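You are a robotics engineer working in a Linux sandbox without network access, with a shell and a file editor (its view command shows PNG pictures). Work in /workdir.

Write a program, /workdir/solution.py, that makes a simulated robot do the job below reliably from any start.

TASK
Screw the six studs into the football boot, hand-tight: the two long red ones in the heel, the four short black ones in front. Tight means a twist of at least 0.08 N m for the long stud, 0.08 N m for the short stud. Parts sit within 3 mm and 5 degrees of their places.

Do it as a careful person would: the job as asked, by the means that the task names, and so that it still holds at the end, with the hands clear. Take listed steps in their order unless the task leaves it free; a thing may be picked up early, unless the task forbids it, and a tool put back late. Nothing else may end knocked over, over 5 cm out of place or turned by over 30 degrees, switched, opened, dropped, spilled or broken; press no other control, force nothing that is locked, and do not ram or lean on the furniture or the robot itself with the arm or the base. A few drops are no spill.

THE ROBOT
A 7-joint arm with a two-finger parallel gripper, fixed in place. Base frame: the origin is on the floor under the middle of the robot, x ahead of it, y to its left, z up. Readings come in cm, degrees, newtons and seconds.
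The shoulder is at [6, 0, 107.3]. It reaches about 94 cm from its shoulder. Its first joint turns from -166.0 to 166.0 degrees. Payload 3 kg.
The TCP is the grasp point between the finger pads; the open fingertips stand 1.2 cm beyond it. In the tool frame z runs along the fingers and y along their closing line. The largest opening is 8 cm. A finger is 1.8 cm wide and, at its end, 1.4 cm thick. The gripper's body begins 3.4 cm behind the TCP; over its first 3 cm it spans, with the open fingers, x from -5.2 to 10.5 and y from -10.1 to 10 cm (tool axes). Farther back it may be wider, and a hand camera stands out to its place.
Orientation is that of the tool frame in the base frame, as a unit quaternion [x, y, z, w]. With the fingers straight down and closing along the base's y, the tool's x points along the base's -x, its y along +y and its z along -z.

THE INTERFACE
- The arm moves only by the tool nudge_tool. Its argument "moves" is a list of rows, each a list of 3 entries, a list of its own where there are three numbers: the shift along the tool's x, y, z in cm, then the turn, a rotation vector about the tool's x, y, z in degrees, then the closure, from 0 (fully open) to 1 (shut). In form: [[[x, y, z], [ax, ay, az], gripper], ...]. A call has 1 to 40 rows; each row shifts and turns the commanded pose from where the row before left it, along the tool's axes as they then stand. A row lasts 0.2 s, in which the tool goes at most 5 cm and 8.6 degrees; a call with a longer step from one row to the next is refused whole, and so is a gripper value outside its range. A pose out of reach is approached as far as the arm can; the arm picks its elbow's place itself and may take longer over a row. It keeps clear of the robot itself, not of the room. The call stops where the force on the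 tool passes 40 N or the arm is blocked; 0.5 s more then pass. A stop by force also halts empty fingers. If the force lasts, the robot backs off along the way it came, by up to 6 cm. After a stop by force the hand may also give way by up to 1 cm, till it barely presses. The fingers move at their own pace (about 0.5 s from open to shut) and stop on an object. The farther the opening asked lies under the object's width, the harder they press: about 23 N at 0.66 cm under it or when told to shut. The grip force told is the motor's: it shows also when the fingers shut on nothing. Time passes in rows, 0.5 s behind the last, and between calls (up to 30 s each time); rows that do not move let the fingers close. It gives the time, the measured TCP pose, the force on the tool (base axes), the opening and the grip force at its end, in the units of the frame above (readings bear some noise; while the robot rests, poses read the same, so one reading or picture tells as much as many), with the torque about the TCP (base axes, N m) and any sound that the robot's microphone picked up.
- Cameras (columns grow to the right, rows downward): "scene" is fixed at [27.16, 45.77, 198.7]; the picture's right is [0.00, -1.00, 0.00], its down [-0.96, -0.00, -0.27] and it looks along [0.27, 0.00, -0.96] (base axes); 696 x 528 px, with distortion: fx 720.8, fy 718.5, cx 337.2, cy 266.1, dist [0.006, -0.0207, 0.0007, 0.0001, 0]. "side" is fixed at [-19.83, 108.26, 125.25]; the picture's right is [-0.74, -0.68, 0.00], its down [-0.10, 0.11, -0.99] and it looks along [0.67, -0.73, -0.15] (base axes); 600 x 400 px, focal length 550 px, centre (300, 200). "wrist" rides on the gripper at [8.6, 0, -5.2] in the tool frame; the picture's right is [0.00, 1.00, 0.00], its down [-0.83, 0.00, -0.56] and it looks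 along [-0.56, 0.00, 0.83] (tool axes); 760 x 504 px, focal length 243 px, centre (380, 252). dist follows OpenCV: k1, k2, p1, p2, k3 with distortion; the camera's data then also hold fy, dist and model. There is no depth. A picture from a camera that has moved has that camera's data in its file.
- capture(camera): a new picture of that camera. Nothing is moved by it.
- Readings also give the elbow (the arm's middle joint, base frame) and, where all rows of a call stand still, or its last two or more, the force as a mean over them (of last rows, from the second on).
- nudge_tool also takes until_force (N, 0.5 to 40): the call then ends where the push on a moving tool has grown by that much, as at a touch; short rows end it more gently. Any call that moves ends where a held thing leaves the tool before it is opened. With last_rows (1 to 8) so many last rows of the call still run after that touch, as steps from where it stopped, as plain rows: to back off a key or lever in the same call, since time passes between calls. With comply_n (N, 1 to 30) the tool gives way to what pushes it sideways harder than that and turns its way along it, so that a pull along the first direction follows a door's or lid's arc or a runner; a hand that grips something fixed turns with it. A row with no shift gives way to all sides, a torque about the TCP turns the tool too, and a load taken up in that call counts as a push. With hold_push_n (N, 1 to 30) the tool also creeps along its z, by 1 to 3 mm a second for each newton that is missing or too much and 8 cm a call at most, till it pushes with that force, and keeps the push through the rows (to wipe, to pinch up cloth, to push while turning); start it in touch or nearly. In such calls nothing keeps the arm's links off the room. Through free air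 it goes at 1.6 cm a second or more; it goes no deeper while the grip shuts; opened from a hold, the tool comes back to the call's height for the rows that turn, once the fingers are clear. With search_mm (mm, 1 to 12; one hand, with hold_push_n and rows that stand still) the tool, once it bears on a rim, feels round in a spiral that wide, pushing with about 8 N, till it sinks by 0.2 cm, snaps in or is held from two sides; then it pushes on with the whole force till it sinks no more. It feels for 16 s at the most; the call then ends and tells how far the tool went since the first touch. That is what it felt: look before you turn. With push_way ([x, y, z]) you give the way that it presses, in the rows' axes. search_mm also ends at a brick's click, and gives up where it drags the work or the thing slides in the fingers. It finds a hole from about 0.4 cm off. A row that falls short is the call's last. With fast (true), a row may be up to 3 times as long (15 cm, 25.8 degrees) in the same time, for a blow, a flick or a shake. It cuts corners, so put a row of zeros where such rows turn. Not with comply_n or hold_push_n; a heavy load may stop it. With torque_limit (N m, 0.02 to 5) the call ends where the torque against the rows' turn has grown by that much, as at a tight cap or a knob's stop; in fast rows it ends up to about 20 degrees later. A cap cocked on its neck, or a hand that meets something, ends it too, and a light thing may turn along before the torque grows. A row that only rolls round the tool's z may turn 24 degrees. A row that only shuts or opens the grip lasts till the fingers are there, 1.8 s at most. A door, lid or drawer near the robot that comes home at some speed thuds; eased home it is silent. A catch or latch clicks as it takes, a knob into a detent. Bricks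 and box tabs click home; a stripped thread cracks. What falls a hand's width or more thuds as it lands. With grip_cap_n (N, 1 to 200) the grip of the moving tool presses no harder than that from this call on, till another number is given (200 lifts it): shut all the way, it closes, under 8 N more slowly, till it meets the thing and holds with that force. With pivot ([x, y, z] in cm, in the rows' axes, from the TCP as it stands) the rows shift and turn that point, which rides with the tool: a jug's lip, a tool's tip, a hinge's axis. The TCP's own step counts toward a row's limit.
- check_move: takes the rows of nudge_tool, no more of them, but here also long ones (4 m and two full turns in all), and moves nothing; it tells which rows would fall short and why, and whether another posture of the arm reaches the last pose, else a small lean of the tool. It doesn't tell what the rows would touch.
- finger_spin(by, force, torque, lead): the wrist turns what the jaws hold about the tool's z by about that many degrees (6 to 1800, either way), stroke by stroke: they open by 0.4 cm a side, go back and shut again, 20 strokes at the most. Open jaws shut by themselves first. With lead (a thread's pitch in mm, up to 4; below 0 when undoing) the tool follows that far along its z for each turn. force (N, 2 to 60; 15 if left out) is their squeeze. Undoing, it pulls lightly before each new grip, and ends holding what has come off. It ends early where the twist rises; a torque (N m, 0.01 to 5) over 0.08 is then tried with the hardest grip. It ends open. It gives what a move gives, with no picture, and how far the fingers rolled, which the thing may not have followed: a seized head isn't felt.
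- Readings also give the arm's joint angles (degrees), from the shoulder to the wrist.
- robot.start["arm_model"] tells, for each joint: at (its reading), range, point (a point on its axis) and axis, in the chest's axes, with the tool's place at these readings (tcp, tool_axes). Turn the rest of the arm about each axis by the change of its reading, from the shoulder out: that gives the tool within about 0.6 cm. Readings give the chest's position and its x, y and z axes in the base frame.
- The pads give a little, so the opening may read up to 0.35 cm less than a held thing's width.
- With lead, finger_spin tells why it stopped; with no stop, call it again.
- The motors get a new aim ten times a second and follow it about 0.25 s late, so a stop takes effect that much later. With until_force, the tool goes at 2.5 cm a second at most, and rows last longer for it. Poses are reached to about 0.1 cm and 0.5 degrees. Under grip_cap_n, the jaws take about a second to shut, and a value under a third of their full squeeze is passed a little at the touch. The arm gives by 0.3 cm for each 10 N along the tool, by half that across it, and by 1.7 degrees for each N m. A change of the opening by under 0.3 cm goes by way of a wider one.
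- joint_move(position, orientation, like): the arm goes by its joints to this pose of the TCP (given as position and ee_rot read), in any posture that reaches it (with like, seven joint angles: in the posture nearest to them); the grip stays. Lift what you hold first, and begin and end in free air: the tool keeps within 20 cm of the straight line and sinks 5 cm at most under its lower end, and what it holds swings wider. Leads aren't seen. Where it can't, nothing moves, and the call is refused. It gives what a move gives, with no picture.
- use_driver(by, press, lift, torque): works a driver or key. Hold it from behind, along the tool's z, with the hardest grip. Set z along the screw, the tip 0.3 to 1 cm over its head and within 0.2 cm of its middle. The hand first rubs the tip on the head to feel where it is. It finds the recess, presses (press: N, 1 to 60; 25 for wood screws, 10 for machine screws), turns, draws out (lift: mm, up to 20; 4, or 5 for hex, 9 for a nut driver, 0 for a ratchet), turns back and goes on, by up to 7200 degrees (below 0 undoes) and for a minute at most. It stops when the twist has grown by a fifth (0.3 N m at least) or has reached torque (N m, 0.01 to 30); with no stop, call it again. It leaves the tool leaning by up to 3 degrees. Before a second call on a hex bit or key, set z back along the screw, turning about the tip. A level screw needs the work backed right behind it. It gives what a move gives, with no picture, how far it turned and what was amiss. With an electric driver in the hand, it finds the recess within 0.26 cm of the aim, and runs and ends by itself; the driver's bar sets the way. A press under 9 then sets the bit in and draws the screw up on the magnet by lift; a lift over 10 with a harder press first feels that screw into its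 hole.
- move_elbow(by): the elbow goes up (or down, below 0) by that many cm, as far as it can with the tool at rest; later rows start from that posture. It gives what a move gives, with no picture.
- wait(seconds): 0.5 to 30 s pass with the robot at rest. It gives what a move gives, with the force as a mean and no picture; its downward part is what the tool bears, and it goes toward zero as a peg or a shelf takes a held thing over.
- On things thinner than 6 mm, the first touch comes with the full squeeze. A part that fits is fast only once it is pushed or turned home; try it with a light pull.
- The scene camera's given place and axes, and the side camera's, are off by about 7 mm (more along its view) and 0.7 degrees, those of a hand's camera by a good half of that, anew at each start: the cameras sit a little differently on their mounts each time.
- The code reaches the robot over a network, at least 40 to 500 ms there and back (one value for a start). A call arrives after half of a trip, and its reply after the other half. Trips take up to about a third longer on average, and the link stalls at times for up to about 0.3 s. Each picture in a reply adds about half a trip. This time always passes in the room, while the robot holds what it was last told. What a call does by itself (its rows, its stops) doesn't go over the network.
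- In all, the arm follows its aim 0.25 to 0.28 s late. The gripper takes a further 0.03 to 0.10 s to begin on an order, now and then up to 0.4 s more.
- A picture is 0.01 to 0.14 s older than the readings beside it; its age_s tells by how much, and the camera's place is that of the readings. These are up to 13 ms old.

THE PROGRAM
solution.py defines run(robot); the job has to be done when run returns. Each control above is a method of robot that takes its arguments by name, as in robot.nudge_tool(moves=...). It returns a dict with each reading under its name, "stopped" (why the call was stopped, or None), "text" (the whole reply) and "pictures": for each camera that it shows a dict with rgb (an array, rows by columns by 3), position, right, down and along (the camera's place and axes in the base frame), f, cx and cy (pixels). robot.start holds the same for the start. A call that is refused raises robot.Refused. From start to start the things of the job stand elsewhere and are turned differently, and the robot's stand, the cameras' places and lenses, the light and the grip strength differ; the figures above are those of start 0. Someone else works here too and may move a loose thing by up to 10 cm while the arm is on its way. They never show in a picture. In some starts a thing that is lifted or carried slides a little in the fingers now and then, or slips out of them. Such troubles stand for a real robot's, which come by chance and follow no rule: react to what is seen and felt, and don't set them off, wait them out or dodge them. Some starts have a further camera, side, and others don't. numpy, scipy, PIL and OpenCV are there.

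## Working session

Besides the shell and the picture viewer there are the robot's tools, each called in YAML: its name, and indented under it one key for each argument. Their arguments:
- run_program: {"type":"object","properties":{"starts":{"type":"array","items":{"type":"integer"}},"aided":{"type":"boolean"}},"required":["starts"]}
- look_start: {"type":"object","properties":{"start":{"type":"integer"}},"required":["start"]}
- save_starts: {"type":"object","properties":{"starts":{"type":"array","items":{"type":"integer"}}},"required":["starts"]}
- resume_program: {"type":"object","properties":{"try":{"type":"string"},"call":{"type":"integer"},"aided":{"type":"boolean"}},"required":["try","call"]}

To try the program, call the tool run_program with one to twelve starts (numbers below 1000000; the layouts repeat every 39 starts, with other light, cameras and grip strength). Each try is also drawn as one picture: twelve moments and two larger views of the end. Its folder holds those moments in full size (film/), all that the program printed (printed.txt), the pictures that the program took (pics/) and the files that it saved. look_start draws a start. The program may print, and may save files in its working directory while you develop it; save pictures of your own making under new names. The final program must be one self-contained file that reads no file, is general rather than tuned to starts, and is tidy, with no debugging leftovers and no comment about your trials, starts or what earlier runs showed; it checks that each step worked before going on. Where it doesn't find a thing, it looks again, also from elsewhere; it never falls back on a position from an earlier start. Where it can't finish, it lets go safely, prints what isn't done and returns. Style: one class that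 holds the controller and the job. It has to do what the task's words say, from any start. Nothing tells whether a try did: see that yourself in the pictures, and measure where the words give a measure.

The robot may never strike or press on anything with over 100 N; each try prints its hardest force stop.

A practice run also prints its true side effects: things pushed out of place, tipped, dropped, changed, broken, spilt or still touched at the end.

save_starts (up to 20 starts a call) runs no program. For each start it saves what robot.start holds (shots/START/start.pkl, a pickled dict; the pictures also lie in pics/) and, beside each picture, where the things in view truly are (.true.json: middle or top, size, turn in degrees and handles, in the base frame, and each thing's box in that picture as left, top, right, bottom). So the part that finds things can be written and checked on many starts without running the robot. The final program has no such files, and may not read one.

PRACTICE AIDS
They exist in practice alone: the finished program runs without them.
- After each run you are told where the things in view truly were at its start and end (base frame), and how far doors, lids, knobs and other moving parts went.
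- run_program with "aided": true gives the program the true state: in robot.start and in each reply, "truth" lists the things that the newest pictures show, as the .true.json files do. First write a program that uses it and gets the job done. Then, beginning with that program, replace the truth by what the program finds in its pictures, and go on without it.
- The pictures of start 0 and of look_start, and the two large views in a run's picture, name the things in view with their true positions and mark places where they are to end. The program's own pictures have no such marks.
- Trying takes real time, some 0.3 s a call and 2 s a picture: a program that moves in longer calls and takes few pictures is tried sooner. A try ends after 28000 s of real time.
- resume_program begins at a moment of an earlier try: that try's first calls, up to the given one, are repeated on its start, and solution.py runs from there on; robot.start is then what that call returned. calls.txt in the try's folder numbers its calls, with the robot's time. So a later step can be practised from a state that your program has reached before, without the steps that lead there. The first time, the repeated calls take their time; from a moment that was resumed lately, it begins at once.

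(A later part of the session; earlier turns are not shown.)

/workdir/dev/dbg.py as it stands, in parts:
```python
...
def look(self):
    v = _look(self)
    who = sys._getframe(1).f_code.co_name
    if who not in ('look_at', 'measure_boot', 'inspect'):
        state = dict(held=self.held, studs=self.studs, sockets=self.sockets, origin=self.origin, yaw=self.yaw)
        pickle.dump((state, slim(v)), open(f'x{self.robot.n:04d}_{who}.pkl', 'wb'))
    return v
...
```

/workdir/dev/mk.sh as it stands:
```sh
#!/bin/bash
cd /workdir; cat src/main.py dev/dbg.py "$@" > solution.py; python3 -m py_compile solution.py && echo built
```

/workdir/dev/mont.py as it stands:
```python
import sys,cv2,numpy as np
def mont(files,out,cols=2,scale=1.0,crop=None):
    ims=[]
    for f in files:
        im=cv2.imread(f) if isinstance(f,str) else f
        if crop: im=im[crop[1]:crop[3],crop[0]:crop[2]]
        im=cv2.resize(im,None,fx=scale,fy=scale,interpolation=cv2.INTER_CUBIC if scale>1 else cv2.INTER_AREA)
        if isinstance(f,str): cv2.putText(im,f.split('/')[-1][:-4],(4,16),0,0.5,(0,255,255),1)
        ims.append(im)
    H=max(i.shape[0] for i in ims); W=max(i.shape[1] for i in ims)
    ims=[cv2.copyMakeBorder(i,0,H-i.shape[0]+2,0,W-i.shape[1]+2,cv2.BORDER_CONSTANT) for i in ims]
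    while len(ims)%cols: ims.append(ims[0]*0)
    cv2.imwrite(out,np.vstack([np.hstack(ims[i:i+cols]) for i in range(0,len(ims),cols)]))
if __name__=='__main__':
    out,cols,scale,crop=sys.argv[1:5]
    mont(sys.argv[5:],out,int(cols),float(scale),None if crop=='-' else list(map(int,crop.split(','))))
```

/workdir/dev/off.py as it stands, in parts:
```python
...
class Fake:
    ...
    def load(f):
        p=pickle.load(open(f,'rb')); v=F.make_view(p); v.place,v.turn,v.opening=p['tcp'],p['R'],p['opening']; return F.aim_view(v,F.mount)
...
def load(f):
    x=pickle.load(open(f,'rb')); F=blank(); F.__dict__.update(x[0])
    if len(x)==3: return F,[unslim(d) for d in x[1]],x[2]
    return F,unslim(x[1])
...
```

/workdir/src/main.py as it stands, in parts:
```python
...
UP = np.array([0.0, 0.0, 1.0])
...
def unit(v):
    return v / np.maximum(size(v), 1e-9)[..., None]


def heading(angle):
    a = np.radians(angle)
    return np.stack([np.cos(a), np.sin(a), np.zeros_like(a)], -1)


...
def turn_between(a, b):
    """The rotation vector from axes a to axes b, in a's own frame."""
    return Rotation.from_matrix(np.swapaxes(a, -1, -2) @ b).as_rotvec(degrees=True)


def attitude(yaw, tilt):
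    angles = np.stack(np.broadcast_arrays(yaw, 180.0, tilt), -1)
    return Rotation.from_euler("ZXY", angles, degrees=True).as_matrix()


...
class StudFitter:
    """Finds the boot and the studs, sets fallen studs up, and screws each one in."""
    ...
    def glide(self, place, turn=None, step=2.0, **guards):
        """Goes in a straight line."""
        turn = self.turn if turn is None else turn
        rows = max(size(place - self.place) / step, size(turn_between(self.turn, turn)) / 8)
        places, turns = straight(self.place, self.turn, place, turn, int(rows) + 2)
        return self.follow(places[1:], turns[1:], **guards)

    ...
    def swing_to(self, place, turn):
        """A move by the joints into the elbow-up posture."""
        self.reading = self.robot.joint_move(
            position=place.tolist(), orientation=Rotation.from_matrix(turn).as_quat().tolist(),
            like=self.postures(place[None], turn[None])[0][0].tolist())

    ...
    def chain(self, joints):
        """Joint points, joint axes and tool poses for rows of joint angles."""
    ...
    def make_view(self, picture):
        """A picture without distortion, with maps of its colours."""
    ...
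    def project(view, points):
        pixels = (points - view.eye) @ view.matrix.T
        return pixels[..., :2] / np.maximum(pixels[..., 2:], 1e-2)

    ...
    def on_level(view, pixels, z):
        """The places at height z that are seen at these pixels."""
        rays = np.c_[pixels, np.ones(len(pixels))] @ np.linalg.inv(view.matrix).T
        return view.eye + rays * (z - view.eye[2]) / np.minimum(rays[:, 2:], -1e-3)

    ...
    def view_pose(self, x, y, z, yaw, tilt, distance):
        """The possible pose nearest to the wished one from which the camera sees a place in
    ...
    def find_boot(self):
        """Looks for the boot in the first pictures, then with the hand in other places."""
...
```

View /workdir/tmp/mast.png

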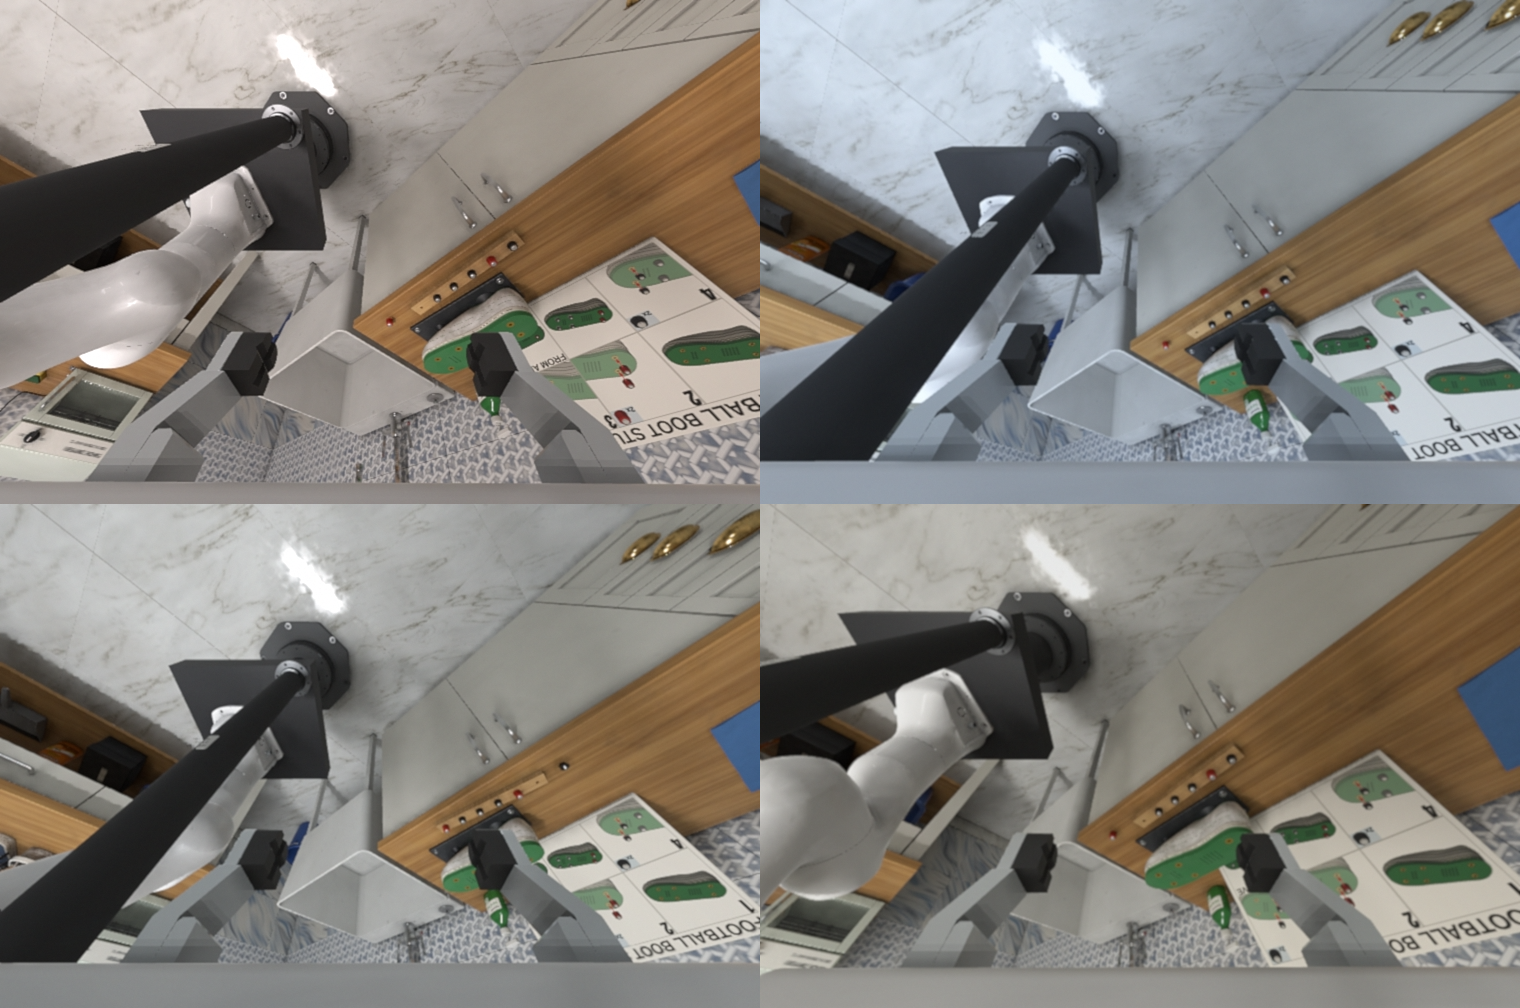

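```bash
cd /workdir; cat dev/t16.py; python3 dev/t16.py; cat dev/off.py; cat dev/drop.py | head -30; python3 - <<'E'
import pickle,numpy as np
for n in (212,56,10,17,16,24):
    s=pickle.load(open(f'/workdir/shots/{n}/start.pkl','rb'))
    print(n,'tcp',s['position'],'elbow',s['elbow'])
    print(np.round(np.array(s['chest position'])+np.array(s['arm_model']['point'])@np.array(s['chest axes']),1).tolist())
print(s['arm_model']['range'])
E
```

```text
from off import *
import json
px={10:(235,135),17:(185,100),24:(150,30),16:(175,63)}
N=np.zeros((3,3)); b=np.zeros(3)
for s,p in px.items():
    st=pickle.load(open(f'/workdir/shots/{s}/start.pkl','rb')); F=StudFitter(Fake(st)); v=F.make_view(st['pictures']['wrist'])
    r=unit(np.linalg.solve(v.matrix,[p[0]/.8,p[1]/.8,1])); A=np.eye(3)-np.outer(r,r); N+=A; b+=A@v.eye
print('mast foot',np.linalg.solve(N,b).round(1))
for q2,q4,q6 in ((-50,100,130),(-60,105,135),(-45,80,145),(-30,60,150),(-60,90,150),(-70,110,140),(-40,100,120)):
    P,_,p,R=F.chain(np.array([[0,q2,0,q4,0,q6,0.]])); print(q2,q4,q6,'elbow',P[0,3].round(),'wrist',P[0,5].round(),'tcp',p[0].round(),R[0,:,2].round(2))
import glob
f=glob.glob('/workdir/shots/10/**/*.true.json',recursive=True); print(f); print(open(f[0]).read()[:300])
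mast foot [-17.4  17.   73.9]
-50 100 130 elbow [-13.  -0. 134.] wrist [ 11.  -0. 165.] tcp [ 20.   0. 144.] [ 0.  0. -1.]
-60 105 135 elbow [-17.  -0. 130.] wrist [  4.  -0. 163.] tcp [ 13.   0. 143.] [ 0.  0. -1.]
-45 80 145 elbow [-11.  -0. 135.] wrist [  5.  -0. 172.] tcp [ 14.   0. 151.] [ 0.  0. -1.]
-30 60 150 elbow [ -3.  -0. 139.] wrist [  9.  -0. 176.] tcp [ 18.   0. 155.] [ 0.  0. -1.]
-60 90 150 elbow [-17.  -0. 130.] wrist [ -5.  -0. 168.] tcp [  4.   0. 147.] [ 0.  0. -1.]
-70 110 140 elbow [-21.  -0. 126.] wrist [ -3.  -0. 161.] tcp [  6.   0. 140.] [ 0.  0. -1.]
-40 100 120 elbow [ -8.  -0. 137.] wrist [ 21.  -0. 163.] tcp [ 30.   0. 142.] [ 0.  0. -1.]
['/workdir/shots/10/pics/000_wrist.true.json', '/workdir/shots/10/pics/000_side.true.json', '/workdir/shots/10/pics/000_scene.true.json']
{"time_s": 0.0, "things": [{"name": "long stud", "centre": [6.0, 72.3, 92.3], "size": [2.0, 2.0, 2.4], "yaw": -51.0, "tilt": 0, "foot_top_z": [91.0, 93.5], "box": [513, 285, 523, 295]}, {"name": "long stud", "centre": [18.6, 56.8, 92.3], "size": [2.0, 2.0, 2.4], "yaw": -51.0, "tilt": 0, "foot_top_z"
"""offline helpers"""
import sys,pickle,glob,time,numpy as np,cv2
sys.path[:0]=['/workdir/src','/workdir/dev']
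from main import *
from mont import mont
class Fake:
    class Refused(Exception): pass
    def __init__(s,start): s.start=start
def old(s):
    info=pickle.load(open(f'/workdir/runs/007_start{s}/info.pkl','rb')); F=StudFitter(Fake(info['start'])); F.find_boot()
    def load(f):
        p=pickle.load(open(f,'rb')); v=F.make_view(p); v.place,v.turn,v.opening=p['tcp'],p['R'],p['opening']; return F.aim_view(v,F.mount)
    V=[load(f) for f in sorted(glob.glob(f'/workdir/runs/007_start{s}/x*_cal.pkl'))]
    F.match_boot(V[0]); ok=F.calibrate(V)
    return F,info,V,[load(f) for f in sorted(glob.glob(f'/workdir/runs/007_start{s}/x*_stud.pkl'))],ok
def inboot(F,p): d=np.asarray(p)-F.origin; return np.array([d@heading(F.yaw),d@heading(F.yaw+90),d[2]+F.SOLE_HEIGHT])
def unslim(d):
    v=Record(**d); v.rgb=v.rgb.astype(np.float32); logs=np.log(cv2.GaussianBlur(v.rgb,(0,0),0.6)+6); v.redness=logs[...,0]-logs[...,1]; v.blueness=logs[...,2]-logs[...,1]; return v
def blank():
    return StudFitter(Fake(pickle.load(open('/workdir/shots/0/start.pkl','rb'))))
def load(f):
    x=pickle.load(open(f,'rb')); F=blank(); F.__dict__.update(x[0])
    if len(x)==3: return F,[unslim(d) for d in x[1]],x[2]
    return F,unslim(x[1])
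def overlay(F,v,stud,middle,turn,half=45,scale=4,colour=(0,255,255)):
    c=F.project(v,middle); x0,y0=(c-half).round().astype(int)
    im=cv2.warpAffine(v.rgb[...,::-1].astype(np.uint8),np.float32([[scale,0,-x0*scale],[0,scale,-y0*scale]]),(2*half*scale,)*2,flags=cv2.INTER_CUBIC)
    if stud is not None:
        P=(F.project(v,middle+(stud.points-F.stud_middle(stud.long))@turn.T)-(x0,y0))*scale
        for p in P: cv2.circle(im,tuple(np.rint(p).astype(int)),1,colour,-1)
    return im
import __main__
__main__.Refused=Fake.Refused

# drops studs on the way to the socket
_follow = StudFitter.follow
_rng = np.random.default_rng(int(time.time() * 1000) % 2**31)
_todo = set(_rng.choice(6, 2, replace=False).tolist()) | {5}
def follow(self, places, turns, **options):
    f = sys._getframe(1)
    if self.held and f.f_code.co_name == 'travel' and f.f_back.f_code.co_name == 'start_thread' and f.f_back.f_locals['socket'] in _todo:
        _todo.discard(f.f_back.f_locals['socket'])
        y = np.array([(p - self.origin) @ heading(self.yaw + 90) for p in places])
        k = int(np.argmax(y > _rng.uniform(-9.5, -3))) + 1 if _rng.random() < 0.7 else int(_rng.integers(1, len(places) + 1))
        _follow(self, places[:k], turns[:k])
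        d = self.place + self.turn @ self.held.middle - self.origin
        print('DROP at', np.round([d @ heading(self.yaw), d @ heading(self.yaw + 90), d[2] + self.SOLE_HEIGHT], 1))
        self.set_fingers(2.6); self.set_fingers(0)
        raise RuntimeError('dropped on purpose')
    return _follow(self, places, turns, **options)
StudFitter.follow = follow
212 tcp [-14.99, 38.2, 128.89] elbow [-10.13, -6.33, 134.96]
[[6.0, -0.0, 107.3], [6.0, -0.0, 107.3], [-8.8, -14.1, 131.4], [-10.1, -6.8, 134.9], [-14.8, 29.4, 149.6], [-14.8, 29.4, 149.6], [-15.0, 38.2, 138.9]]
56 tcp [-23.14, 33.93, 127.29] elbow [-10.96, -9.83, 133.37]
[[6.0, 0.0, 107.3], [6.0, 0.0, 107.3], [-8.4, -16.7, 130.0], [-11.0, -9.7, 133.5], [-21.7, 25.2, 148.0], [-21.7, 25.2, 148.0], [-23.1, 33.9, 137.3]]
10 tcp [-25.93, 38.61, 130.29] elbow [-10.17, -3.58, 135.18]
[[6.0, 0.0, 107.3], [6.0, 0.0, 107.3], [-8.0, -11.1, 133.4], [-10.2, -3.4, 135.4], [-23.6, 30.1, 151.0], [-23.6, 30.1, 151.0], [-25.9, 38.6, 140.3]]
17 tcp [-15.13, 47.78, 125.21] elbow [1.7, 3.23, 139.4]
[[6.0, 0.0, 107.3], [6.0, 0.0, 107.3], [4.6, -4.4, 138.6], [1.7, 3.3, 139.5], [-12.1, 39.5, 145.9], [-12.1, 39.5, 145.9], [-15.1, 47.8, 135.2]]
16 tcp [-8.28, 47.39, 125.1] elbow [2.72, 1.13, 139.73]
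[[6.0, -0.0, 107.3], [6.0, -0.0, 107.3], [4.7, -6.8, 138.1], [2.7, 1.1, 139.8], [-6.4, 38.8, 145.8], [-6.4, 38.8, 145.8], [-8.3, 47.4, 135.1]]
24 tcp [-1.61, 47.23, 119.41] elbow [-3.87, -0.83, 138.52]
[[6.0, -0.0, 107.3], [6.0, -0.0, 107.3], [-3.3, -8.7, 136.2], [-3.7, -0.8, 138.5], [-2.4, 38.5, 140.1], [-2.4, 38.5, 140.1], [-1.6, 47.2, 129.4]]
[[-164.0, 164.0], [-99.0, 99.0], [-164.0, 164.0], [6.0, 174.0], [-164.0, 164.0], [-33.0, 179.0], [-209.0, 119.0]]
```

```bash
cd /workdir; python3 - <<'E'
from PIL import Image
import os
ns=[n for n in (0,10,17,56,212,16,24,38,3,22,31,20) if os.path.exists(f'shots/{n}/pics/000_side.png')]
print(ns)
W,H=450,300
m=Image.new('RGB',(3*W,((len(ns)+2)//3)*H))
for i,n in enumerate(ns): m.paste(Image.open(f'shots/{n}/pics/000_side.png').convert('RGB').resize((W,H)),((i%3)*W,(i//3)*H))
m.save('tmp/mast2.png')
E
cat runs/015_start10/solution.py | tail -22 | head -20; head -8 runs/020_start18/log.txt | cut -c1-250;  head -8 runs/020_start10/log.txt | cut -c1-250
```

```text
[0, 10, 17, 56, 212, 16, 24, 38, 3, 22, 31, 20]
    keep = sys.stdout
    sys.stdout = open('log.txt', 'w', buffering=1)
    spy = Spy(robot); F = StudFitter(spy)
    try:
        DEV(F) if 'DEV' in globals() else F.run()
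    except Exception:
        traceback.print_exc(file=sys.stdout); keep.write(traceback.format_exc()[-500:])
    sys.stdout = keep
    print('done', sorted(F.done), 'calls', spy.n, 'clock', spy.clock)

def DEV(F):
    F.find_boot()
    r = F.robot.r
    for d in ([0,0,20],[15,0,0],[-15,0,0],[0,-15,0],[0,15,0],[25,10,0],[12,-25,15],[-10,-30,10]):
        print(d, r.check_move(moves=[[(np.array(d,float)@F.turn).tolist(),[0,0,0],0]])['text'][:330].replace('\n',' '))
    sh = F.arm.points[0]
    for az, rad, h in ((130,14,144),(150,14,144),(100,14,144),(150,25,142),(150,35,138),(110,40,138),(110,55,135)):
        p = sh*(1,1,0) + rad*heading(az) + h*UP
        try:
            F.swing_to(p, F.turn); print('ok', az, rad, F.reading['joint angles'], F.reading['elbow']); break
   #1 joint_move REFUSED it found no way there; nothing moved
   #2 t3 nudge r8  p[21.28, 57.16, 126.18] y-135 l0.2 F[-1.0, -0.6, 0.5] M0.0 o8.0 q3 10 q7 31  
   #3 t4 nudge r3  p[25.11, 60.73, 118.5] y-135 l-0.1 F[-0.7, -0.9, 0.7] M0.01 o8.0 q3 9 q7 30  
   #5 t8 nudge r11  p[28.54, 69.73, 113.15] y150 l9.9 F[0.1, -0.6, 0.8] M0.0 o8.0 q3 -1 q7 98  
   #7 t10 nudge r6  p[23.46, 69.25, 110.39] y180 l-19.7 F[0.2, 0.4, -0.9] M0.06 o8.0 q3 -4 q7 85  
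   #9 t12 nudge r7  p[30.77, 66.81, 110.24] y-135 l1.9 F[-0.9, -0.6, 0.3] M0.02 o8.0 q3 6 q7 26  
   #11 t14 nudge r7  p[33.32, 59.67, 110.51] y-90 l-19.8 F[0.6, 0.0, -0.2] M-0.03 o8.0 q3 14 q7 -31  
   #13 t17 nudge r8  p[33.75, 64.45, 112.98] y-45 l9.9 F[-0.2, -0.1, -0.1] M0.0 o8.0 q3 13 q7 -62  
   #1 joint_move REFUSED it found no way there; nothing moved
   #2 t4 nudge r11  p[-34.49, 10.88, 138.07] y-100 l-0.1 F[1.2, -0.8, -0.8] M0.01 o7.99 q3 30 q7 28  
   #3 joint_move REFUSED it found no way there; nothing moved
   #4 t6 nudge r6  p[-19.83, -0.0, 143.46] y-100 l0.0 F[-0.3, 0.2, -0.5] M0.0 o7.99 q3 16 q7 12  
   #5 t9 joint r0  p[14.45, 58.25, 124.46] y-135 l0.0 F[-0.7, -0.4, 0.4] M0.03 o7.99 q3 8 q7 37  
   #6 t10 nudge r3  p[17.88, 61.76, 117.24] y-135 l-0.1 F[0.1, -0.8, 1.0] M0.01 o7.99 q3 1 q7 34  
   #8 t14 nudge r11  p[22.56, 70.24, 112.19] y150 l10.2 F[0.5, 0.7, 0.0] M-0.01 o7.99 q3 -4 q7 101  
   #10 t16 nudge r6  p[17.61, 69.76, 109.71] y180 l-20.1 F[1.4, -0.7, 0.4] M-0.02 o7.99 q3 -7 q7 90  
```

View /workdir/tmp/mast2.png

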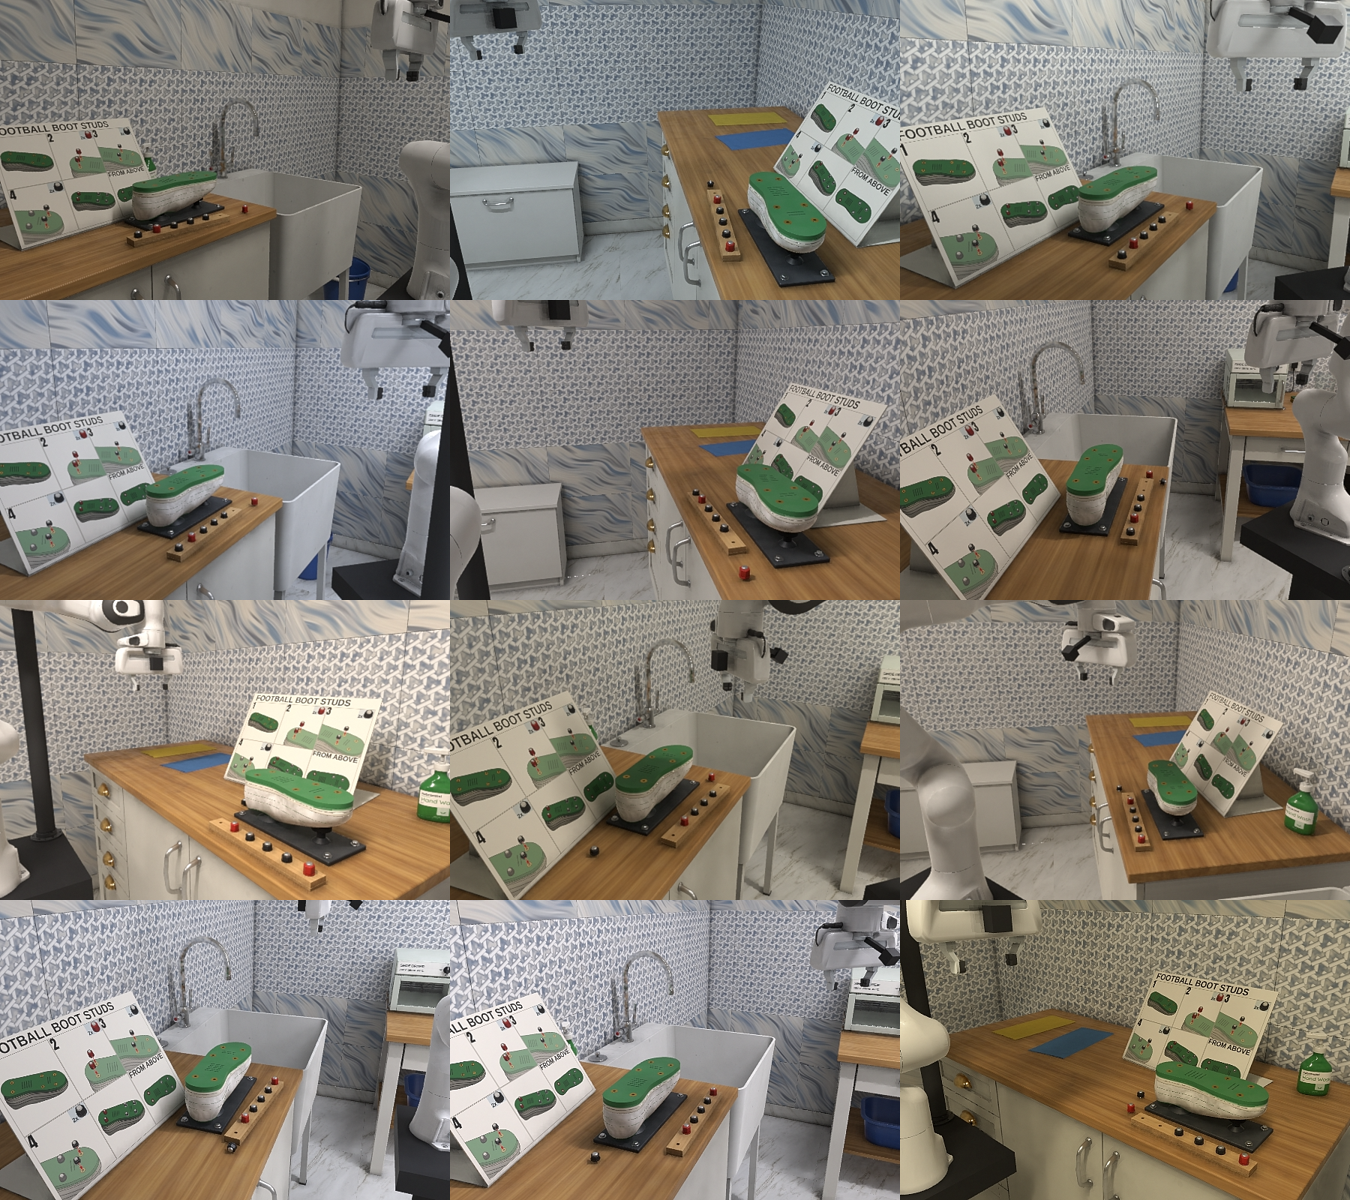

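```bash
cd /workdir; cat > /tmp/m.py <<'E'
import sys; sys.path.insert(0,'/workdir/dev')
from off import *
for s,p,q in ((212,(285,125),(0,242)),(56,(308,165),(30,445)),(10,(292,174),(30,440)),(17,(233,126),(0,192))):
    st=pickle.load(open(f'/workdir/shots/{s}/start.pkl','rb')); F=StudFitter(Fake(st)); v=F.make_view(st['pictures']['wrist'])
    foot=F.on_level(v,np.array([p],float),74.0)[0]
    r=unit(np.linalg.solve(v.matrix,[*q,1.]))
    t=(foot-v.eye)[:2]@r[:2]/(r[:2]@r[:2])
    print(s,foot.round(1),'edge point',(v.eye+t*r).round(1),'eye',v.eye.round(1))
E
python3 /tmp/m.py
cat > dev/probe.py <<'E'

def DEV(F):
    F.find_boot()
    r = F.robot.r
    place, turn = F.view_pose(9, -3, 0, 0, 0, 35)
    print('start', F.place, F.reading['joint angles'], 'aim', place.round(1))
    def check(name, poses):
        rows, p, R = [], F.place, F.turn
        for q, S in poses:
            rows.append([((q - p) @ R).tolist(), turn_between(R, S).tolist(), 0]); p, R = q, S
        o = r.check_move(moves=rows)
        print(name, {k: v for k, v in o.items() if k not in ('pictures',)} if name == 'direct' else o['text'][:260].replace('\n', ' '))
    check('direct', [(place, turn)])
    for d in ([0,0,10],[0,0,-10],[30,0,0],[-15,0,0],[0,-15,0],[0,15,0],[25,10,0],[20,-10,0],[15,0,-12],[-10,-30,10]):
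        check(str(d), [(F.place + d, F.turn)])
    route = [(F.shoulder + rad * heading(az) + h * UP, attitude(-100, 0)) for az, rad, h in ((165, 42, 31), (180, 26, 36), (190, 10, 39), (30, 12, 39), (30, 30, 33))]
    check('route', route)
E
dev/mk.sh dev/probe.py
```

```text
212 [-16.6  17.3  74. ] edge point [-16.6  17.3 122.8] eye [-23.6  38.1 134.1]
56 [-16.6  17.1  74. ] edge point [-17.1  16.6 127.9] eye [-31.8  33.8 132.5]
10 [-16.2  16.7  74. ] edge point [-16.2  16.7 129.5] eye [-34.5  38.6 135.4]
17 [-16.9  17.3  74. ] edge point [-16.7  17.3 111.6] eye [-23.8  47.7 130.4]
built
```

run_program:
  starts: [212,56,10,17,18]

```text
start 212: the program ran to its end; ended at 1 s after 12 calls; force stops 0; side effects: none; picture: runs/024_start212/film.png
truly, at the start (base frame, cm): long stud middle [6.8, 62.2, 92.3], turned -42.0 degrees; long stud middle [27.5, 41.0, 91.2], turned 159.0 degrees; short stud middle [3.1, 65.6, 92.0], turned -42.0 degrees; short stud middle [10.5, 58.9, 92.0], turned -42.0 degrees; short stud middle [14.2, 55.5, 92.0], turned -42.0 degrees; short stud middle [17.9, 52.1, 92.0], turned -42.0 degrees
truly, at the end (base frame, cm): long stud middle [6.8, 62.2, 92.3], turned -42.0 degrees; long stud middle [27.5, 41.0, 91.2], turned 159.0 degrees; short stud middle [3.1, 65.6, 92.0], turned -42.0 degrees; short stud middle [10.5, 58.9, 92.0], turned -42.0 degrees; short stud middle [14.2, 55.5, 92.0], turned -42.0 degrees; short stud middle [17.9, 52.1, 92.0], turned -42.0 degrees
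done [] calls 0 clock 0

start 56: the program ran to its end; ended at 2 s after 12 calls; force stops 0; side effects: none; picture: runs/024_start56/film.png
truly, at the start (base frame, cm): long stud middle [6.8, 62.2, 92.3], turned -42.0 degrees; long stud middle [27.5, 41.0, 91.2], turned 159.0 degrees; short stud middle [3.1, 65.6, 92.0], turned -42.0 degrees; short stud middle [10.5, 58.9, 92.0], turned -42.0 degrees; short stud middle [14.2, 55.5, 92.0], turned -42.0 degrees; short stud middle [17.9, 52.1, 92.0], turned -42.0 degrees
truly, at the end (base frame, cm): long stud middle [6.8, 62.2, 92.3], turned -42.0 degrees; long stud middle [27.5, 41.0, 91.2], turned 159.0 degrees; short stud middle [3.1, 65.6, 92.0], turned -42.0 degrees; short stud middle [10.5, 58.9, 92.0], turned -42.0 degrees; short stud middle [14.2, 55.5, 92.0], turned -42.0 degrees; short stud middle [17.9, 52.1, 92.0], turned -42.0 degrees
done [] calls 0 clock 0

start 10: the program ran to its end; ended at 1 s after 12 calls; force stops 0; side effects: none; picture: runs/024_start10/film.png
truly, at the start (base frame, cm): long stud middle [6.0, 72.3, 92.3], turned -51.0 degrees; long stud middle [18.6, 56.8, 92.3], turned -51.0 degrees; short stud middle [-1.6, 81.1, 91.0], turned 153.0 degrees; short stud middle [9.1, 68.4, 92.0], turned -51.0 degrees; short stud middle [12.3, 64.6, 92.0], turned -51.0 degrees; short stud middle [15.4, 60.7, 92.0], turned -51.0 degrees
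truly, at the end (base frame, cm): long stud middle [6.0, 72.3, 92.3], turned -51.0 degrees; long stud middle [18.6, 56.8, 92.3], turned -51.0 degrees; short stud middle [-1.6, 81.1, 91.0], turned 153.0 degrees; short stud middle [9.1, 68.4, 92.0], turned -51.0 degrees; short stud middle [12.3, 64.6, 92.0], turned -51.0 degrees; short stud middle [15.4, 60.7, 92.0], turned -51.0 degrees
done [] calls 0 clock 0

start 17: the program ran to its end; ended at 2 s after 12 calls; force stops 0; side effects: none; picture: runs/024_start17/film.png
truly, at the start (base frame, cm): long stud middle [6.8, 62.2, 92.3], turned -42.0 degrees; long stud middle [27.5, 41.0, 91.2], turned 159.0 degrees; short stud middle [3.1, 65.6, 92.0], turned -42.0 degrees; short stud middle [10.5, 58.9, 92.0], turned -42.0 degrees; short stud middle [14.2, 55.5, 92.0], turned -42.0 degrees; short stud middle [17.9, 52.1, 92.0], turned -42.0 degrees
truly, at the end (base frame, cm): long stud middle [6.8, 62.2, 92.3], turned -42.0 degrees; long stud middle [27.5, 41.0, 91.2], turned 159.0 degrees; short stud middle [3.1, 65.6, 92.0], turned -42.0 degrees; short stud middle [10.5, 58.9, 92.0], turned -42.0 degrees; short stud middle [14.2, 55.5, 92.0], turned -42.0 degrees; short stud middle [17.9, 52.1, 92.0], turned -42.0 degrees
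done [] calls 0 clock 0

start 18: the program ran to its end; ended at 2 s after 12 calls; force stops 0; side effects: none; picture: runs/024_start18/film.png
truly, at the start (base frame, cm): long stud middle [20.7, 63.5, 92.3], turned -46.0 degrees; long stud middle [34.5, 49.0, 92.3], turned -46.0 degrees; short stud middle [17.2, 67.1, 92.0], turned -46.0 degrees; short stud middle [24.1, 59.9, 92.0], turned -46.0 degrees; short stud middle [27.6, 56.3, 92.0], turned -46.0 degrees; short stud middle [31.0, 52.6, 92.0], turned -46.0 degrees
truly, at the end (base frame, cm): long stud middle [20.7, 63.5, 92.3], turned -46.0 degrees; long stud middle [34.5, 49.0, 92.3], turned -46.0 degrees; short stud middle [17.2, 67.1, 92.0], turned -46.0 degrees; short stud middle [24.1, 59.9, 92.0], turned -46.0 degrees; short stud middle [27.6, 56.3, 92.0], turned -46.0 degrees; short stud middle [31.0, 52.6, 92.0], turned -46.0 degrees
done [] calls 0 clock 0
```

```bash
cd /workdir; for s in 212 56 10 17 18; do echo == $s; cut -c1-420 runs/024_start$s/log.txt; done
```

```text
== 212
start [-14.99  38.2  128.89] [43.6, -40.3, 48.7, 106.1, 29.7, 101.4, 91.0] aim [ 15.4  50.3 124. ]
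direct {'stopped': None, 'text': "would fall short: row 1 (row 1: the arm would meet the robot's body; short by 24.7 cm and 33.0 degrees; another posture of the arm reaches the last pose)", 'would fall short': "row 1 (row 1: the arm would meet the robot's body; short by 24.7 cm and 33.0 degrees; another posture of the arm reaches the last pose)"}
[0, 0, 10] would fall short: row 1 (row 1: the arm would meet the robot's body; short by 7.8 cm and 0.0 degrees; no clear posture reaches the last pose from here; it does with the tool turned by [0.0, -15.0, 0.0] degrees about the base axes)
[0, 0, -10] every row is in reach
[30, 0, 0] would fall short: row 1 (row 1: the arm would meet the robot's body; short by 22.5 cm and 0.0 degrees; another posture of the arm reaches the last pose)
[-15, 0, 0] every row is in reach
[0, -15, 0] would fall short: row 1 (row 1: the arm would meet the robot's body; short by 10.3 cm and 0.0 degrees; no clear posture reaches the last pose from here)
[0, 15, 0] would fall short: row 1 (row 1: the arm would meet the robot's body; short by 6.0 cm and 0.0 degrees; another posture of the arm reaches the last pose)
[25, 10, 0] would fall short: row 1 (row 1: the arm would meet the robot's body; short by 19.3 cm and 0.0 degrees; another posture of the arm reaches the last pose)
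[20, -10, 0] would fall short: row 1 (row 1: the arm would meet the robot's body; short by 16.7 cm and 0.0 degrees; another posture of the arm reaches the last pose)
[15, 0, -12] would fall short: row 1 (row 1: the arm would meet the robot's body; short by 3.5 cm and 0.0 degrees; another posture of the arm reaches the last pose)
[-10, -30, 10] would fall short: row 1 (row 1: the arm would meet the robot's body; short by 29.6 cm and 0.0 degrees; another posture of the arm reaches the last pose)
route would fall short: row 1, 2, 3, 4, 5 (row 1: the arm would meet the robot's body; short by 26.7 cm and 61.0 degrees; another posture of the arm reaches the last pose)
== 56
start [-23.14  33.93 127.29] [49.2, -44.2, 52.1, 106.7, 34.2, 101.7, 99.7] aim [ 14.4  51.8 124.7]
direct {'stopped': None, 'text': "would fall short: row 1 (row 1: the arm would meet the robot's body; short by 22.3 cm and 24.0 degrees; another posture of the arm reaches the last pose)", 'would fall short': "row 1 (row 1: the arm would meet the robot's body; short by 22.3 cm and 24.0 degrees; another posture of the arm reaches the last pose)"}
[0, 0, 10] would fall short: row 1 (row 1: the arm would meet the robot's body; short by 6.9 cm and 0.0 degrees; no clear posture reaches the last pose from here; it does with the tool turned by [0.0, -15.0, 0.0] degrees about the base axes)
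[0, 0, -10] every row is in reach
[30, 0, 0] would fall short: row 1 (row 1: the arm would meet the robot's body; short by 22.0 cm and 0.0 degrees; another posture of the arm reaches the last pose)
[-15, 0, 0] every row is in reach
[0, -15, 0] would fall short: row 1 (row 1: the arm would meet the robot's body; short by 10.0 cm and 0.0 degrees; no clear posture reaches the last pose from here; it does with the tool turned by [-30.0, 0.0, 0.0] degrees about the base axes)
[0, 15, 0] every row is in reach
[25, 10, 0] would fall short: row 1 (row 1: the arm would meet the robot's body; short by 8.9 cm and 0.0 degrees; another posture of the arm reaches the last pose)
[20, -10, 0] would fall short: row 1 (row 1: the arm would meet the robot's body; short by 16.8 cm and 0.0 degrees; no clear posture reaches the last pose from here; it does with the tool turned by [0.0, 15.0, 0.0] degrees about the base axes)
[15, 0, -12] every row is in reach
[-10, -30, 10] would fall short: row 1 (row 1: the arm would meet the robot's body; short by 26.1 cm and 0.0 degrees; another posture of the arm reaches the last pose)
route every row is in reach
== 10
start [-25.93  38.61 130.29] [38.2, -34.4, 63.6, 91.8, 31.3, 103.0, 105.0] aim [ 14.4  58.2 124.5]
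direct {'stopped': None, 'text': "would fall short: row 1 (row 1: the arm would meet the robot's body; short by 28.3 cm and 28.0 degrees; another posture of the arm reaches the last pose)", 'would fall short': "row 1 (row 1: the arm would meet the robot's body; short by 28.3 cm and 28.0 degrees; another posture of the arm reaches the last pose)"}
[0, 0, 10] would fall short: row 1 (row 1: the arm would meet the robot's body; short by 0.4 cm and 0.0 degrees; no clear posture reaches the last pose from here; it does with the tool turned by [21.0, -21.0, 0.0] degrees about the base axes)
[0, 0, -10] every row is in reach
[30, 0, 0] would fall short: row 1 (row 1: the arm would meet the robot's body; short by 23.0 cm and 0.0 degrees; another posture of the arm reaches the last pose)
[-15, 0, 0] every row is in reach
[0, -15, 0] would fall short: row 1 (row 1: the arm would meet the robot's body; short by 4.2 cm and 0.0 degrees; no clear posture reaches the last pose from here; it does with the tool turned by [-15.0, 0.0, 0.0] degrees about the base axes)
[0, 15, 0] would fall short: row 1 (row 1: the arm would meet the robot's body; short by 5.6 cm and 0.0 degrees; no clear posture reaches the last pose from here; it does with the tool turned by [0.0, 30.0, 0.0] degrees about the base axes)
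[25, 10, 0] would fall short: row 1 (row 1: the arm would meet the robot's body; short by 12.3 cm and 0.0 degrees; another posture of the arm reaches the last pose)
[20, -10, 0] would fall short: row 1 (row 1: the arm would meet the robot's body; short by 17.8 cm and 0.0 degrees; no clear posture reaches the last pose from here; it does with the tool turned by [21.0, 21.0, 0.0] degrees about the base axes)
[15, 0, -12] every row is in reach
[-10, -30, 10] every row is in reach
route every row is in reach
== 17
start [-15.13  47.78 125.21] [71.8, -8.4, 38.5, 99.3, 5.2, 87.3, 109.7] aim [ 14.4  49.7 124.5]
direct {'stopped': None, 'text': 'every row is in reach', 'every row is in reach': ''}
[0, 0, 10] would fall short: row 1 (row 1: the arm would meet the robot's body; short by 8.1 cm and 0.0 degrees; no clear posture reaches the last pose from here; it does with the tool turned by [11.0, -11.0, 0.0] degrees about the base axes)
[0, 0, -10] every row is in reach
[30, 0, 0] every row is in reach
[-15, 0, 0] would fall short: row 1 (row 1: joint 7 at its end (1 is at the shoulder); short by 9.4 cm and 0.0 degrees; another posture of the arm reaches the last pose)
[0, -15, 0] would fall short: row 1 (row 1: the arm would meet the robot's body; short by 9.2 cm and 0.0 degrees; another posture of the arm reaches the last pose)
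[0, 15, 0] every row is in reach
[25, 10, 0] every row is in reach
[20, -10, 0] every row is in reach
[15, 0, -12] every row is in reach
[-10, -30, 10] would fall short: row 1 (row 1: the arm would meet the robot's body; short by 29.3 cm and 0.0 degrees; another posture of the arm reaches the last pose)
route would fall short: row 1, 2, 3, 4, 5 (row 1: the arm would meet the robot's body; short by 37.2 cm and 68.0 degrees; another posture of the arm reaches the last pose)
== 18
start [  1.08  39.24 124.52] [66.8, -31.9, 22.3, 121.5, 11.5, 88.4, 85.6] aim [ 21.4  57.2 126.2]
direct {'stopped': None, 'text': 'every row is in reach', 'every row is in reach': ''}
[0, 0, 10] every row is in reach
[0, 0, -10] every row is in reach
[30, 0, 0] every row is in reach
[-15, 0, 0] would fall short: row 1 (row 1: the arm would meet the robot's body; short by 4.0 cm and 0.0 degrees; another posture of the arm reaches the last pose)
[0, -15, 0] every row is in reach
[0, 15, 0] every row is in reach
[25, 10, 0] every row is in reach
[20, -10, 0] every row is in reach
[15, 0, -12] every row is in reach
[-10, -30, 10] would fall short: row 1 (row 1: the arm would meet the robot's body; short by 24.9 cm and 0.0 degrees; no clear posture reaches the last pose from here; it does with the tool turned by [11.0, 11.0, 0.0] degrees about the base axes)
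route would fall short: row 1, 2, 3, 4, 5 (row 1: the arm would meet the robot's body; short by 39.3 cm and 66.0 degrees; another posture of the arm reaches the last pose)
```

```bash
cd /workdir; cat > dev/probe.py <<'E'

def DEV(F):
    F.find_boot()
    r = F.robot.r
    def check(name, poses):
        rows, p, R = [], F.place, F.turn
        for q, S in poses:
            rows.append([((q - p) @ R).tolist(), turn_between(R, S).tolist(), 0]); p, R = q, S
        o = r.check_move(moves=rows)
        print(name, o['text'][:200].replace('\n', ' '))
        return 'would fall short' not in o
    p0 = F.place
    for d in ([15,0,-12],[20,5,-12],[25,0,-10],[10,0,-15],[20,10,-5],[30,10,-10]):
        check(str(d), [(F.place + d, F.turn)])
    for dz in (-5, -10, -15):
        for d in ([30,0,0],[30,15,0],[30,-10,0]):
            check(f'down {dz} {d}', [(F.place + dz * UP, F.turn), (F.place + dz * UP + d, F.turn)])
    F.glide(F.place - 8 * UP, step=3)
    print(F.reading['joint angles'], F.reading['elbow'])
    F.look()
    for p in ([20, 35, 125], [35, 0, 135]):
        try:
            F.swing_to(np.array(p, float), attitude(180, 0)); print('swung')
        except r.Refused as e:
            print(e); F.glide(np.array(p, float), attitude(180, 0), step=3)
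    # look back at the mast
    for place, z in (([30, -25, 140], [-0.75, 0.6, 0.1]), ([30, -25, 150], [-0.6, 0.5, 0.6]), ([25, -10, 165], [-0.3, 0.3, 0.9])):
        z = unit(np.array(z))
        for sign in (1, -1):
            x = sign * unit(np.cross(UP, z)); R = np.column_stack([x, np.cross(z, x), z])
            try:
                F.reading = F.robot.joint_move(position=place, orientation=Rotation.from_matrix(R).as_quat().tolist())
                F.look()
            except r.Refused as e:
                print(e)
E
dev/mk.sh dev/probe.py
```

```text
built
```

run_program:
  starts: [212]

```text
start 212: the program ran to its end; ended at 7 s after 27 calls; force stops 0; side effects: none; picture: runs/025_start212/film.png
truly, at the start (base frame, cm): long stud middle [6.8, 62.2, 92.3], turned -42.0 degrees; long stud middle [27.5, 41.0, 91.2], turned 159.0 degrees; short stud middle [3.1, 65.6, 92.0], turned -42.0 degrees; short stud middle [10.5, 58.9, 92.0], turned -42.0 degrees; short stud middle [14.2, 55.5, 92.0], turned -42.0 degrees; short stud middle [17.9, 52.1, 92.0], turned -42.0 degrees
truly, at the end (base frame, cm): long stud middle [6.8, 62.2, 92.3], turned -42.0 degrees; long stud middle [27.5, 41.0, 91.2], turned 159.0 degrees; short stud middle [3.1, 65.6, 92.0], turned -42.0 degrees; short stud middle [10.5, 58.9, 92.0], turned -42.0 degrees; short stud middle [14.2, 55.5, 92.0], turned -42.0 degrees; short stud middle [17.9, 52.1, 92.0], turned -42.0 degrees; stud block middle [12.4, 57.2, 90.8], turned -42.0 degrees
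done [] calls 12 clock 6.8
```

```bash
cd /workdir; cut -c1-260 runs/025_start212/log.txt; ls runs/025_start212/pics; python3 - <<'E'
from PIL import Image
import glob
fs=sorted(f for f in glob.glob('runs/025_start212/pics/*wrist.png') if '000_' not in f)
W,H=760,504
m=Image.new('RGB',(2*W,((len(fs)+1)//2)*H))
for i,f in enumerate(fs): m.paste(Image.open(f).convert('RGB'),((i%2)*W,(i//2)*H))
m.save('tmp/mast3.png')
E
```

```text
[15, 0, -12] would fall short: row 1 (row 1: the arm would meet the robot's body; short by 3.5 cm and 0.0 degrees; another posture of the arm reaches the last pose)
[20, 5, -12] would fall short: row 1 (row 1: the arm would meet the robot's body; short by 7.3 cm and 0.0 degrees; another posture of the arm reaches the last pose)
[25, 0, -10] would fall short: row 1 (row 1: the arm would meet the robot's body; short by 15.3 cm and 0.0 degrees; another posture of the arm reaches the last pose)
[10, 0, -15] would fall short: row 1 (row 1: the arm would meet the robot's body; short by 1.1 cm and 0.0 degrees; another posture of the arm reaches the last pose)
[20, 10, -5] would fall short: row 1 (row 1: the arm would meet the robot's body; short by 13.6 cm and 0.0 degrees; another posture of the arm reaches the last pose)
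[30, 10, -10] would fall short: row 1 (row 1: the arm would meet the robot's body; short by 22.5 cm and 0.0 degrees; another posture of the arm reaches the last pose)
down -5 [30, 0, 0] would fall short: row 2 (row 2: the arm would meet the robot's body; short by 18.8 cm and 0.0 degrees; another posture of the arm reaches the last pose)
down -5 [30, 15, 0] would fall short: row 2 (row 2: the arm would meet the robot's body; short by 22.2 cm and 0.0 degrees; another posture of the arm reaches the last pose)
down -5 [30, -10, 0] would fall short: row 2 (row 2: the arm would meet the robot's body; short by 20.3 cm and 0.0 degrees; another posture of the arm reaches the last pose)
down -10 [30, 0, 0] would fall short: row 2 (row 2: the arm would meet the robot's body; short by 19.1 cm and 0.0 degrees; another posture of the arm reaches the last pose)
down -10 [30, 15, 0] would fall short: row 2 (row 2: the arm would meet the robot's body; short by 18.4 cm and 0.0 degrees; another posture of the arm reaches the last pose)
down -10 [30, -10, 0] would fall short: row 2 (row 2: the arm would meet the robot's body; short by 22.6 cm and 0.0 degrees; another posture of the arm reaches the last pose)
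down -15 [30, 0, 0] would fall short: row 2 (row 2: the arm would meet the robot's body; short by 21.4 cm and 0.0 degrees; another posture of the arm reaches the last pose)
down -15 [30, 15, 0] would fall short: row 2 (row 2: the arm would meet the robot's body; short by 15.4 cm and 0.0 degrees; another posture of the arm reaches the last pose)
down -15 [30, -10, 0] would fall short: row 2 (row 2: the arm would meet the robot's body; short by 21.5 cm and 0.0 degrees; another posture of the arm reaches the last pose)
   #1 t2 nudge r3  p[-15.0, 38.24, 120.83] y-180 l-0.0 F[0.0, 0.0, -0.2] M-0.01 o8.0 q3 51 q7 89  
[45.9, -44.6, 51.3, 119.5, 33.3, 91.7, 88.7] [-11.33, -8.69, 133.48]
   #3 joint_move REFUSED it found no way there; nothing moved
it found no way there; nothing moved
   #4 t5 nudge r12  p[-7.16, 37.37, 121.79] y-180 l0.2 F[-0.6, 0.5, -0.9] M-0.01 o8.0 q3 42 q7 49  
   #5 joint_move REFUSED it found no way there; nothing moved
it found no way there; nothing moved
   #6 t7 nudge r20  p[-4.23, 34.84, 122.73] y-180 l0.1 F[0.0, -0.3, 0.2] M0.03 o8.0 q3 32 q7 34  
   #7 joint_move REFUSED it found no way there; nothing moved
it found no way there; nothing moved
   #8 joint_move REFUSED it found no way there; nothing moved
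it found no way there; nothing moved
   #9 joint_move REFUSED it found no way there; nothing moved
it found no way there; nothing moved
   #10 joint_move REFUSED it found no way there; nothing moved
it found no way there; nothing moved
   #11 joint_move REFUSED it found no way there; nothing moved
it found no way there; nothing moved
   #12 joint_move REFUSED it found no way there; nothing moved
it found no way there; nothing moved
000_scene.json
000_scene.png
000_side.json
000_side.png
000_wrist.json
000_wrist.png
017_wrist.json
017_wrist.png
```

View /workdir/tmp/mast3.png

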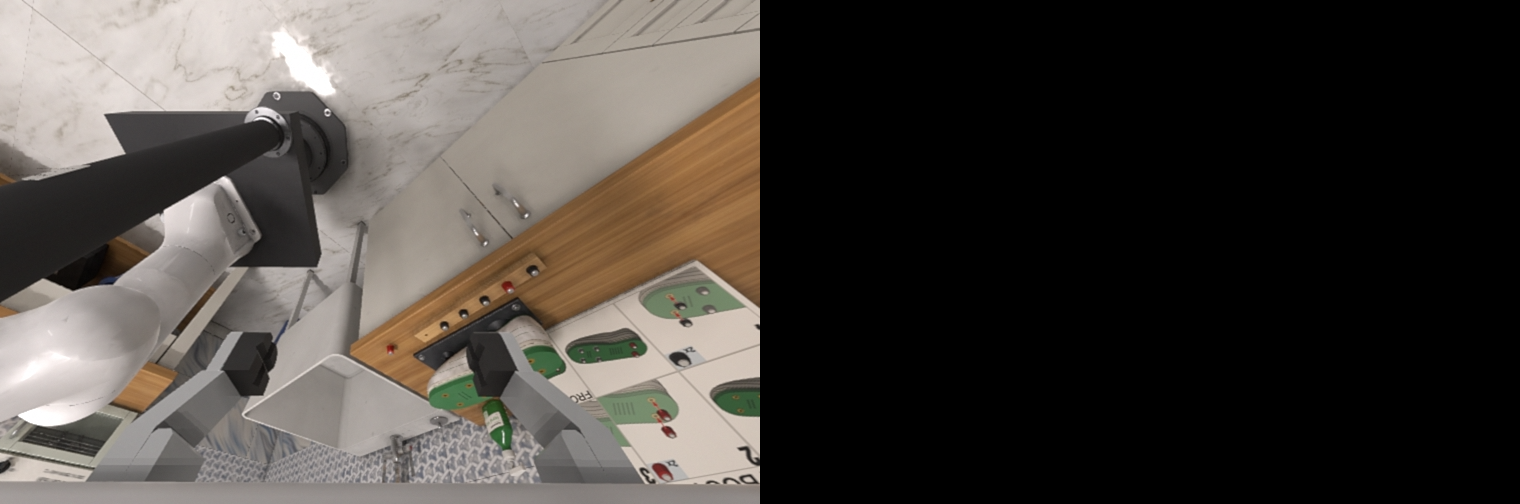

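```bash
cd /workdir; cat > /tmp/m.py <<'E'
import sys; sys.path.insert(0,'/workdir/dev')
from off import *
st=pickle.load(open(f'/workdir/shots/24/start.pkl','rb')); F=StudFitter(Fake(st)); v=F.make_view(st['pictures']['side'])
print([ (z,F.project(v,np.array([-16.6,17.1,z])).round().tolist()) for z in (74,100,120,130,140,150)])
E
python3 /tmp/m.py
cat > dev/probe.py <<'E'

def DEV(F):
    F.find_boot()
    r = F.robot.r
    def tell():
        P = F.chain(np.array([F.reading['joint angles']]))[0][0]
        print('   q', F.reading['joint angles'], 'elbow', P[3].round(1), 'wrist', P[5].round(1), 'j7', P[6].round(1), F.reading['text'][:0])
    p0, R0 = F.place, F.turn
    tell()
    for d in ([0,0,12],[15,0,0],[0,15,0],[0,-15,0],[-20,0,0],[-20,0,12],[15,0,-12]):
        print(d)
        F.glide(p0 + d, R0, step=1.5); tell()
        print('   ', F.reading['text'].replace('\n',' ')[:260])
        F.glide(p0, R0, step=1.5); tell()
E
dev/mk.sh dev/probe.py
```

```text
[(74, [62.0, 312.0]), (100, [51.0, 203.0]), (120, [41.0, 111.0]), (130, [35.0, 62.0]), (140, [30.0, 12.0]), (150, [24.0, -41.0])]
built
```

run_program:
  starts: [212]

```text
start 212: the program ran to its end; ended at 34 s after 14 calls; force stops 0; side effects: none; picture: runs/026_start212/film.png
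truly, at the start (base frame, cm): long stud middle [6.8, 62.2, 92.3], turned -42.0 degrees; long stud middle [27.5, 41.0, 91.2], turned 159.0 degrees; short stud middle [3.1, 65.6, 92.0], turned -42.0 degrees; short stud middle [10.5, 58.9, 92.0], turned -42.0 degrees; short stud middle [14.2, 55.5, 92.0], turned -42.0 degrees; short stud middle [17.9, 52.1, 92.0], turned -42.0 degrees
truly, at the end (base frame, cm): long stud middle [6.8, 62.2, 92.3], turned -42.0 degrees; long stud middle [27.5, 41.0, 91.2], turned 159.0 degrees; short stud middle [3.1, 65.6, 92.0], turned -42.0 degrees; short stud middle [10.5, 58.9, 92.0], turned -42.0 degrees; short stud middle [14.2, 55.5, 92.0], turned -42.0 degrees; short stud middle [17.9, 52.1, 92.0], turned -42.0 degrees
done [] calls 14 clock 34.0
```

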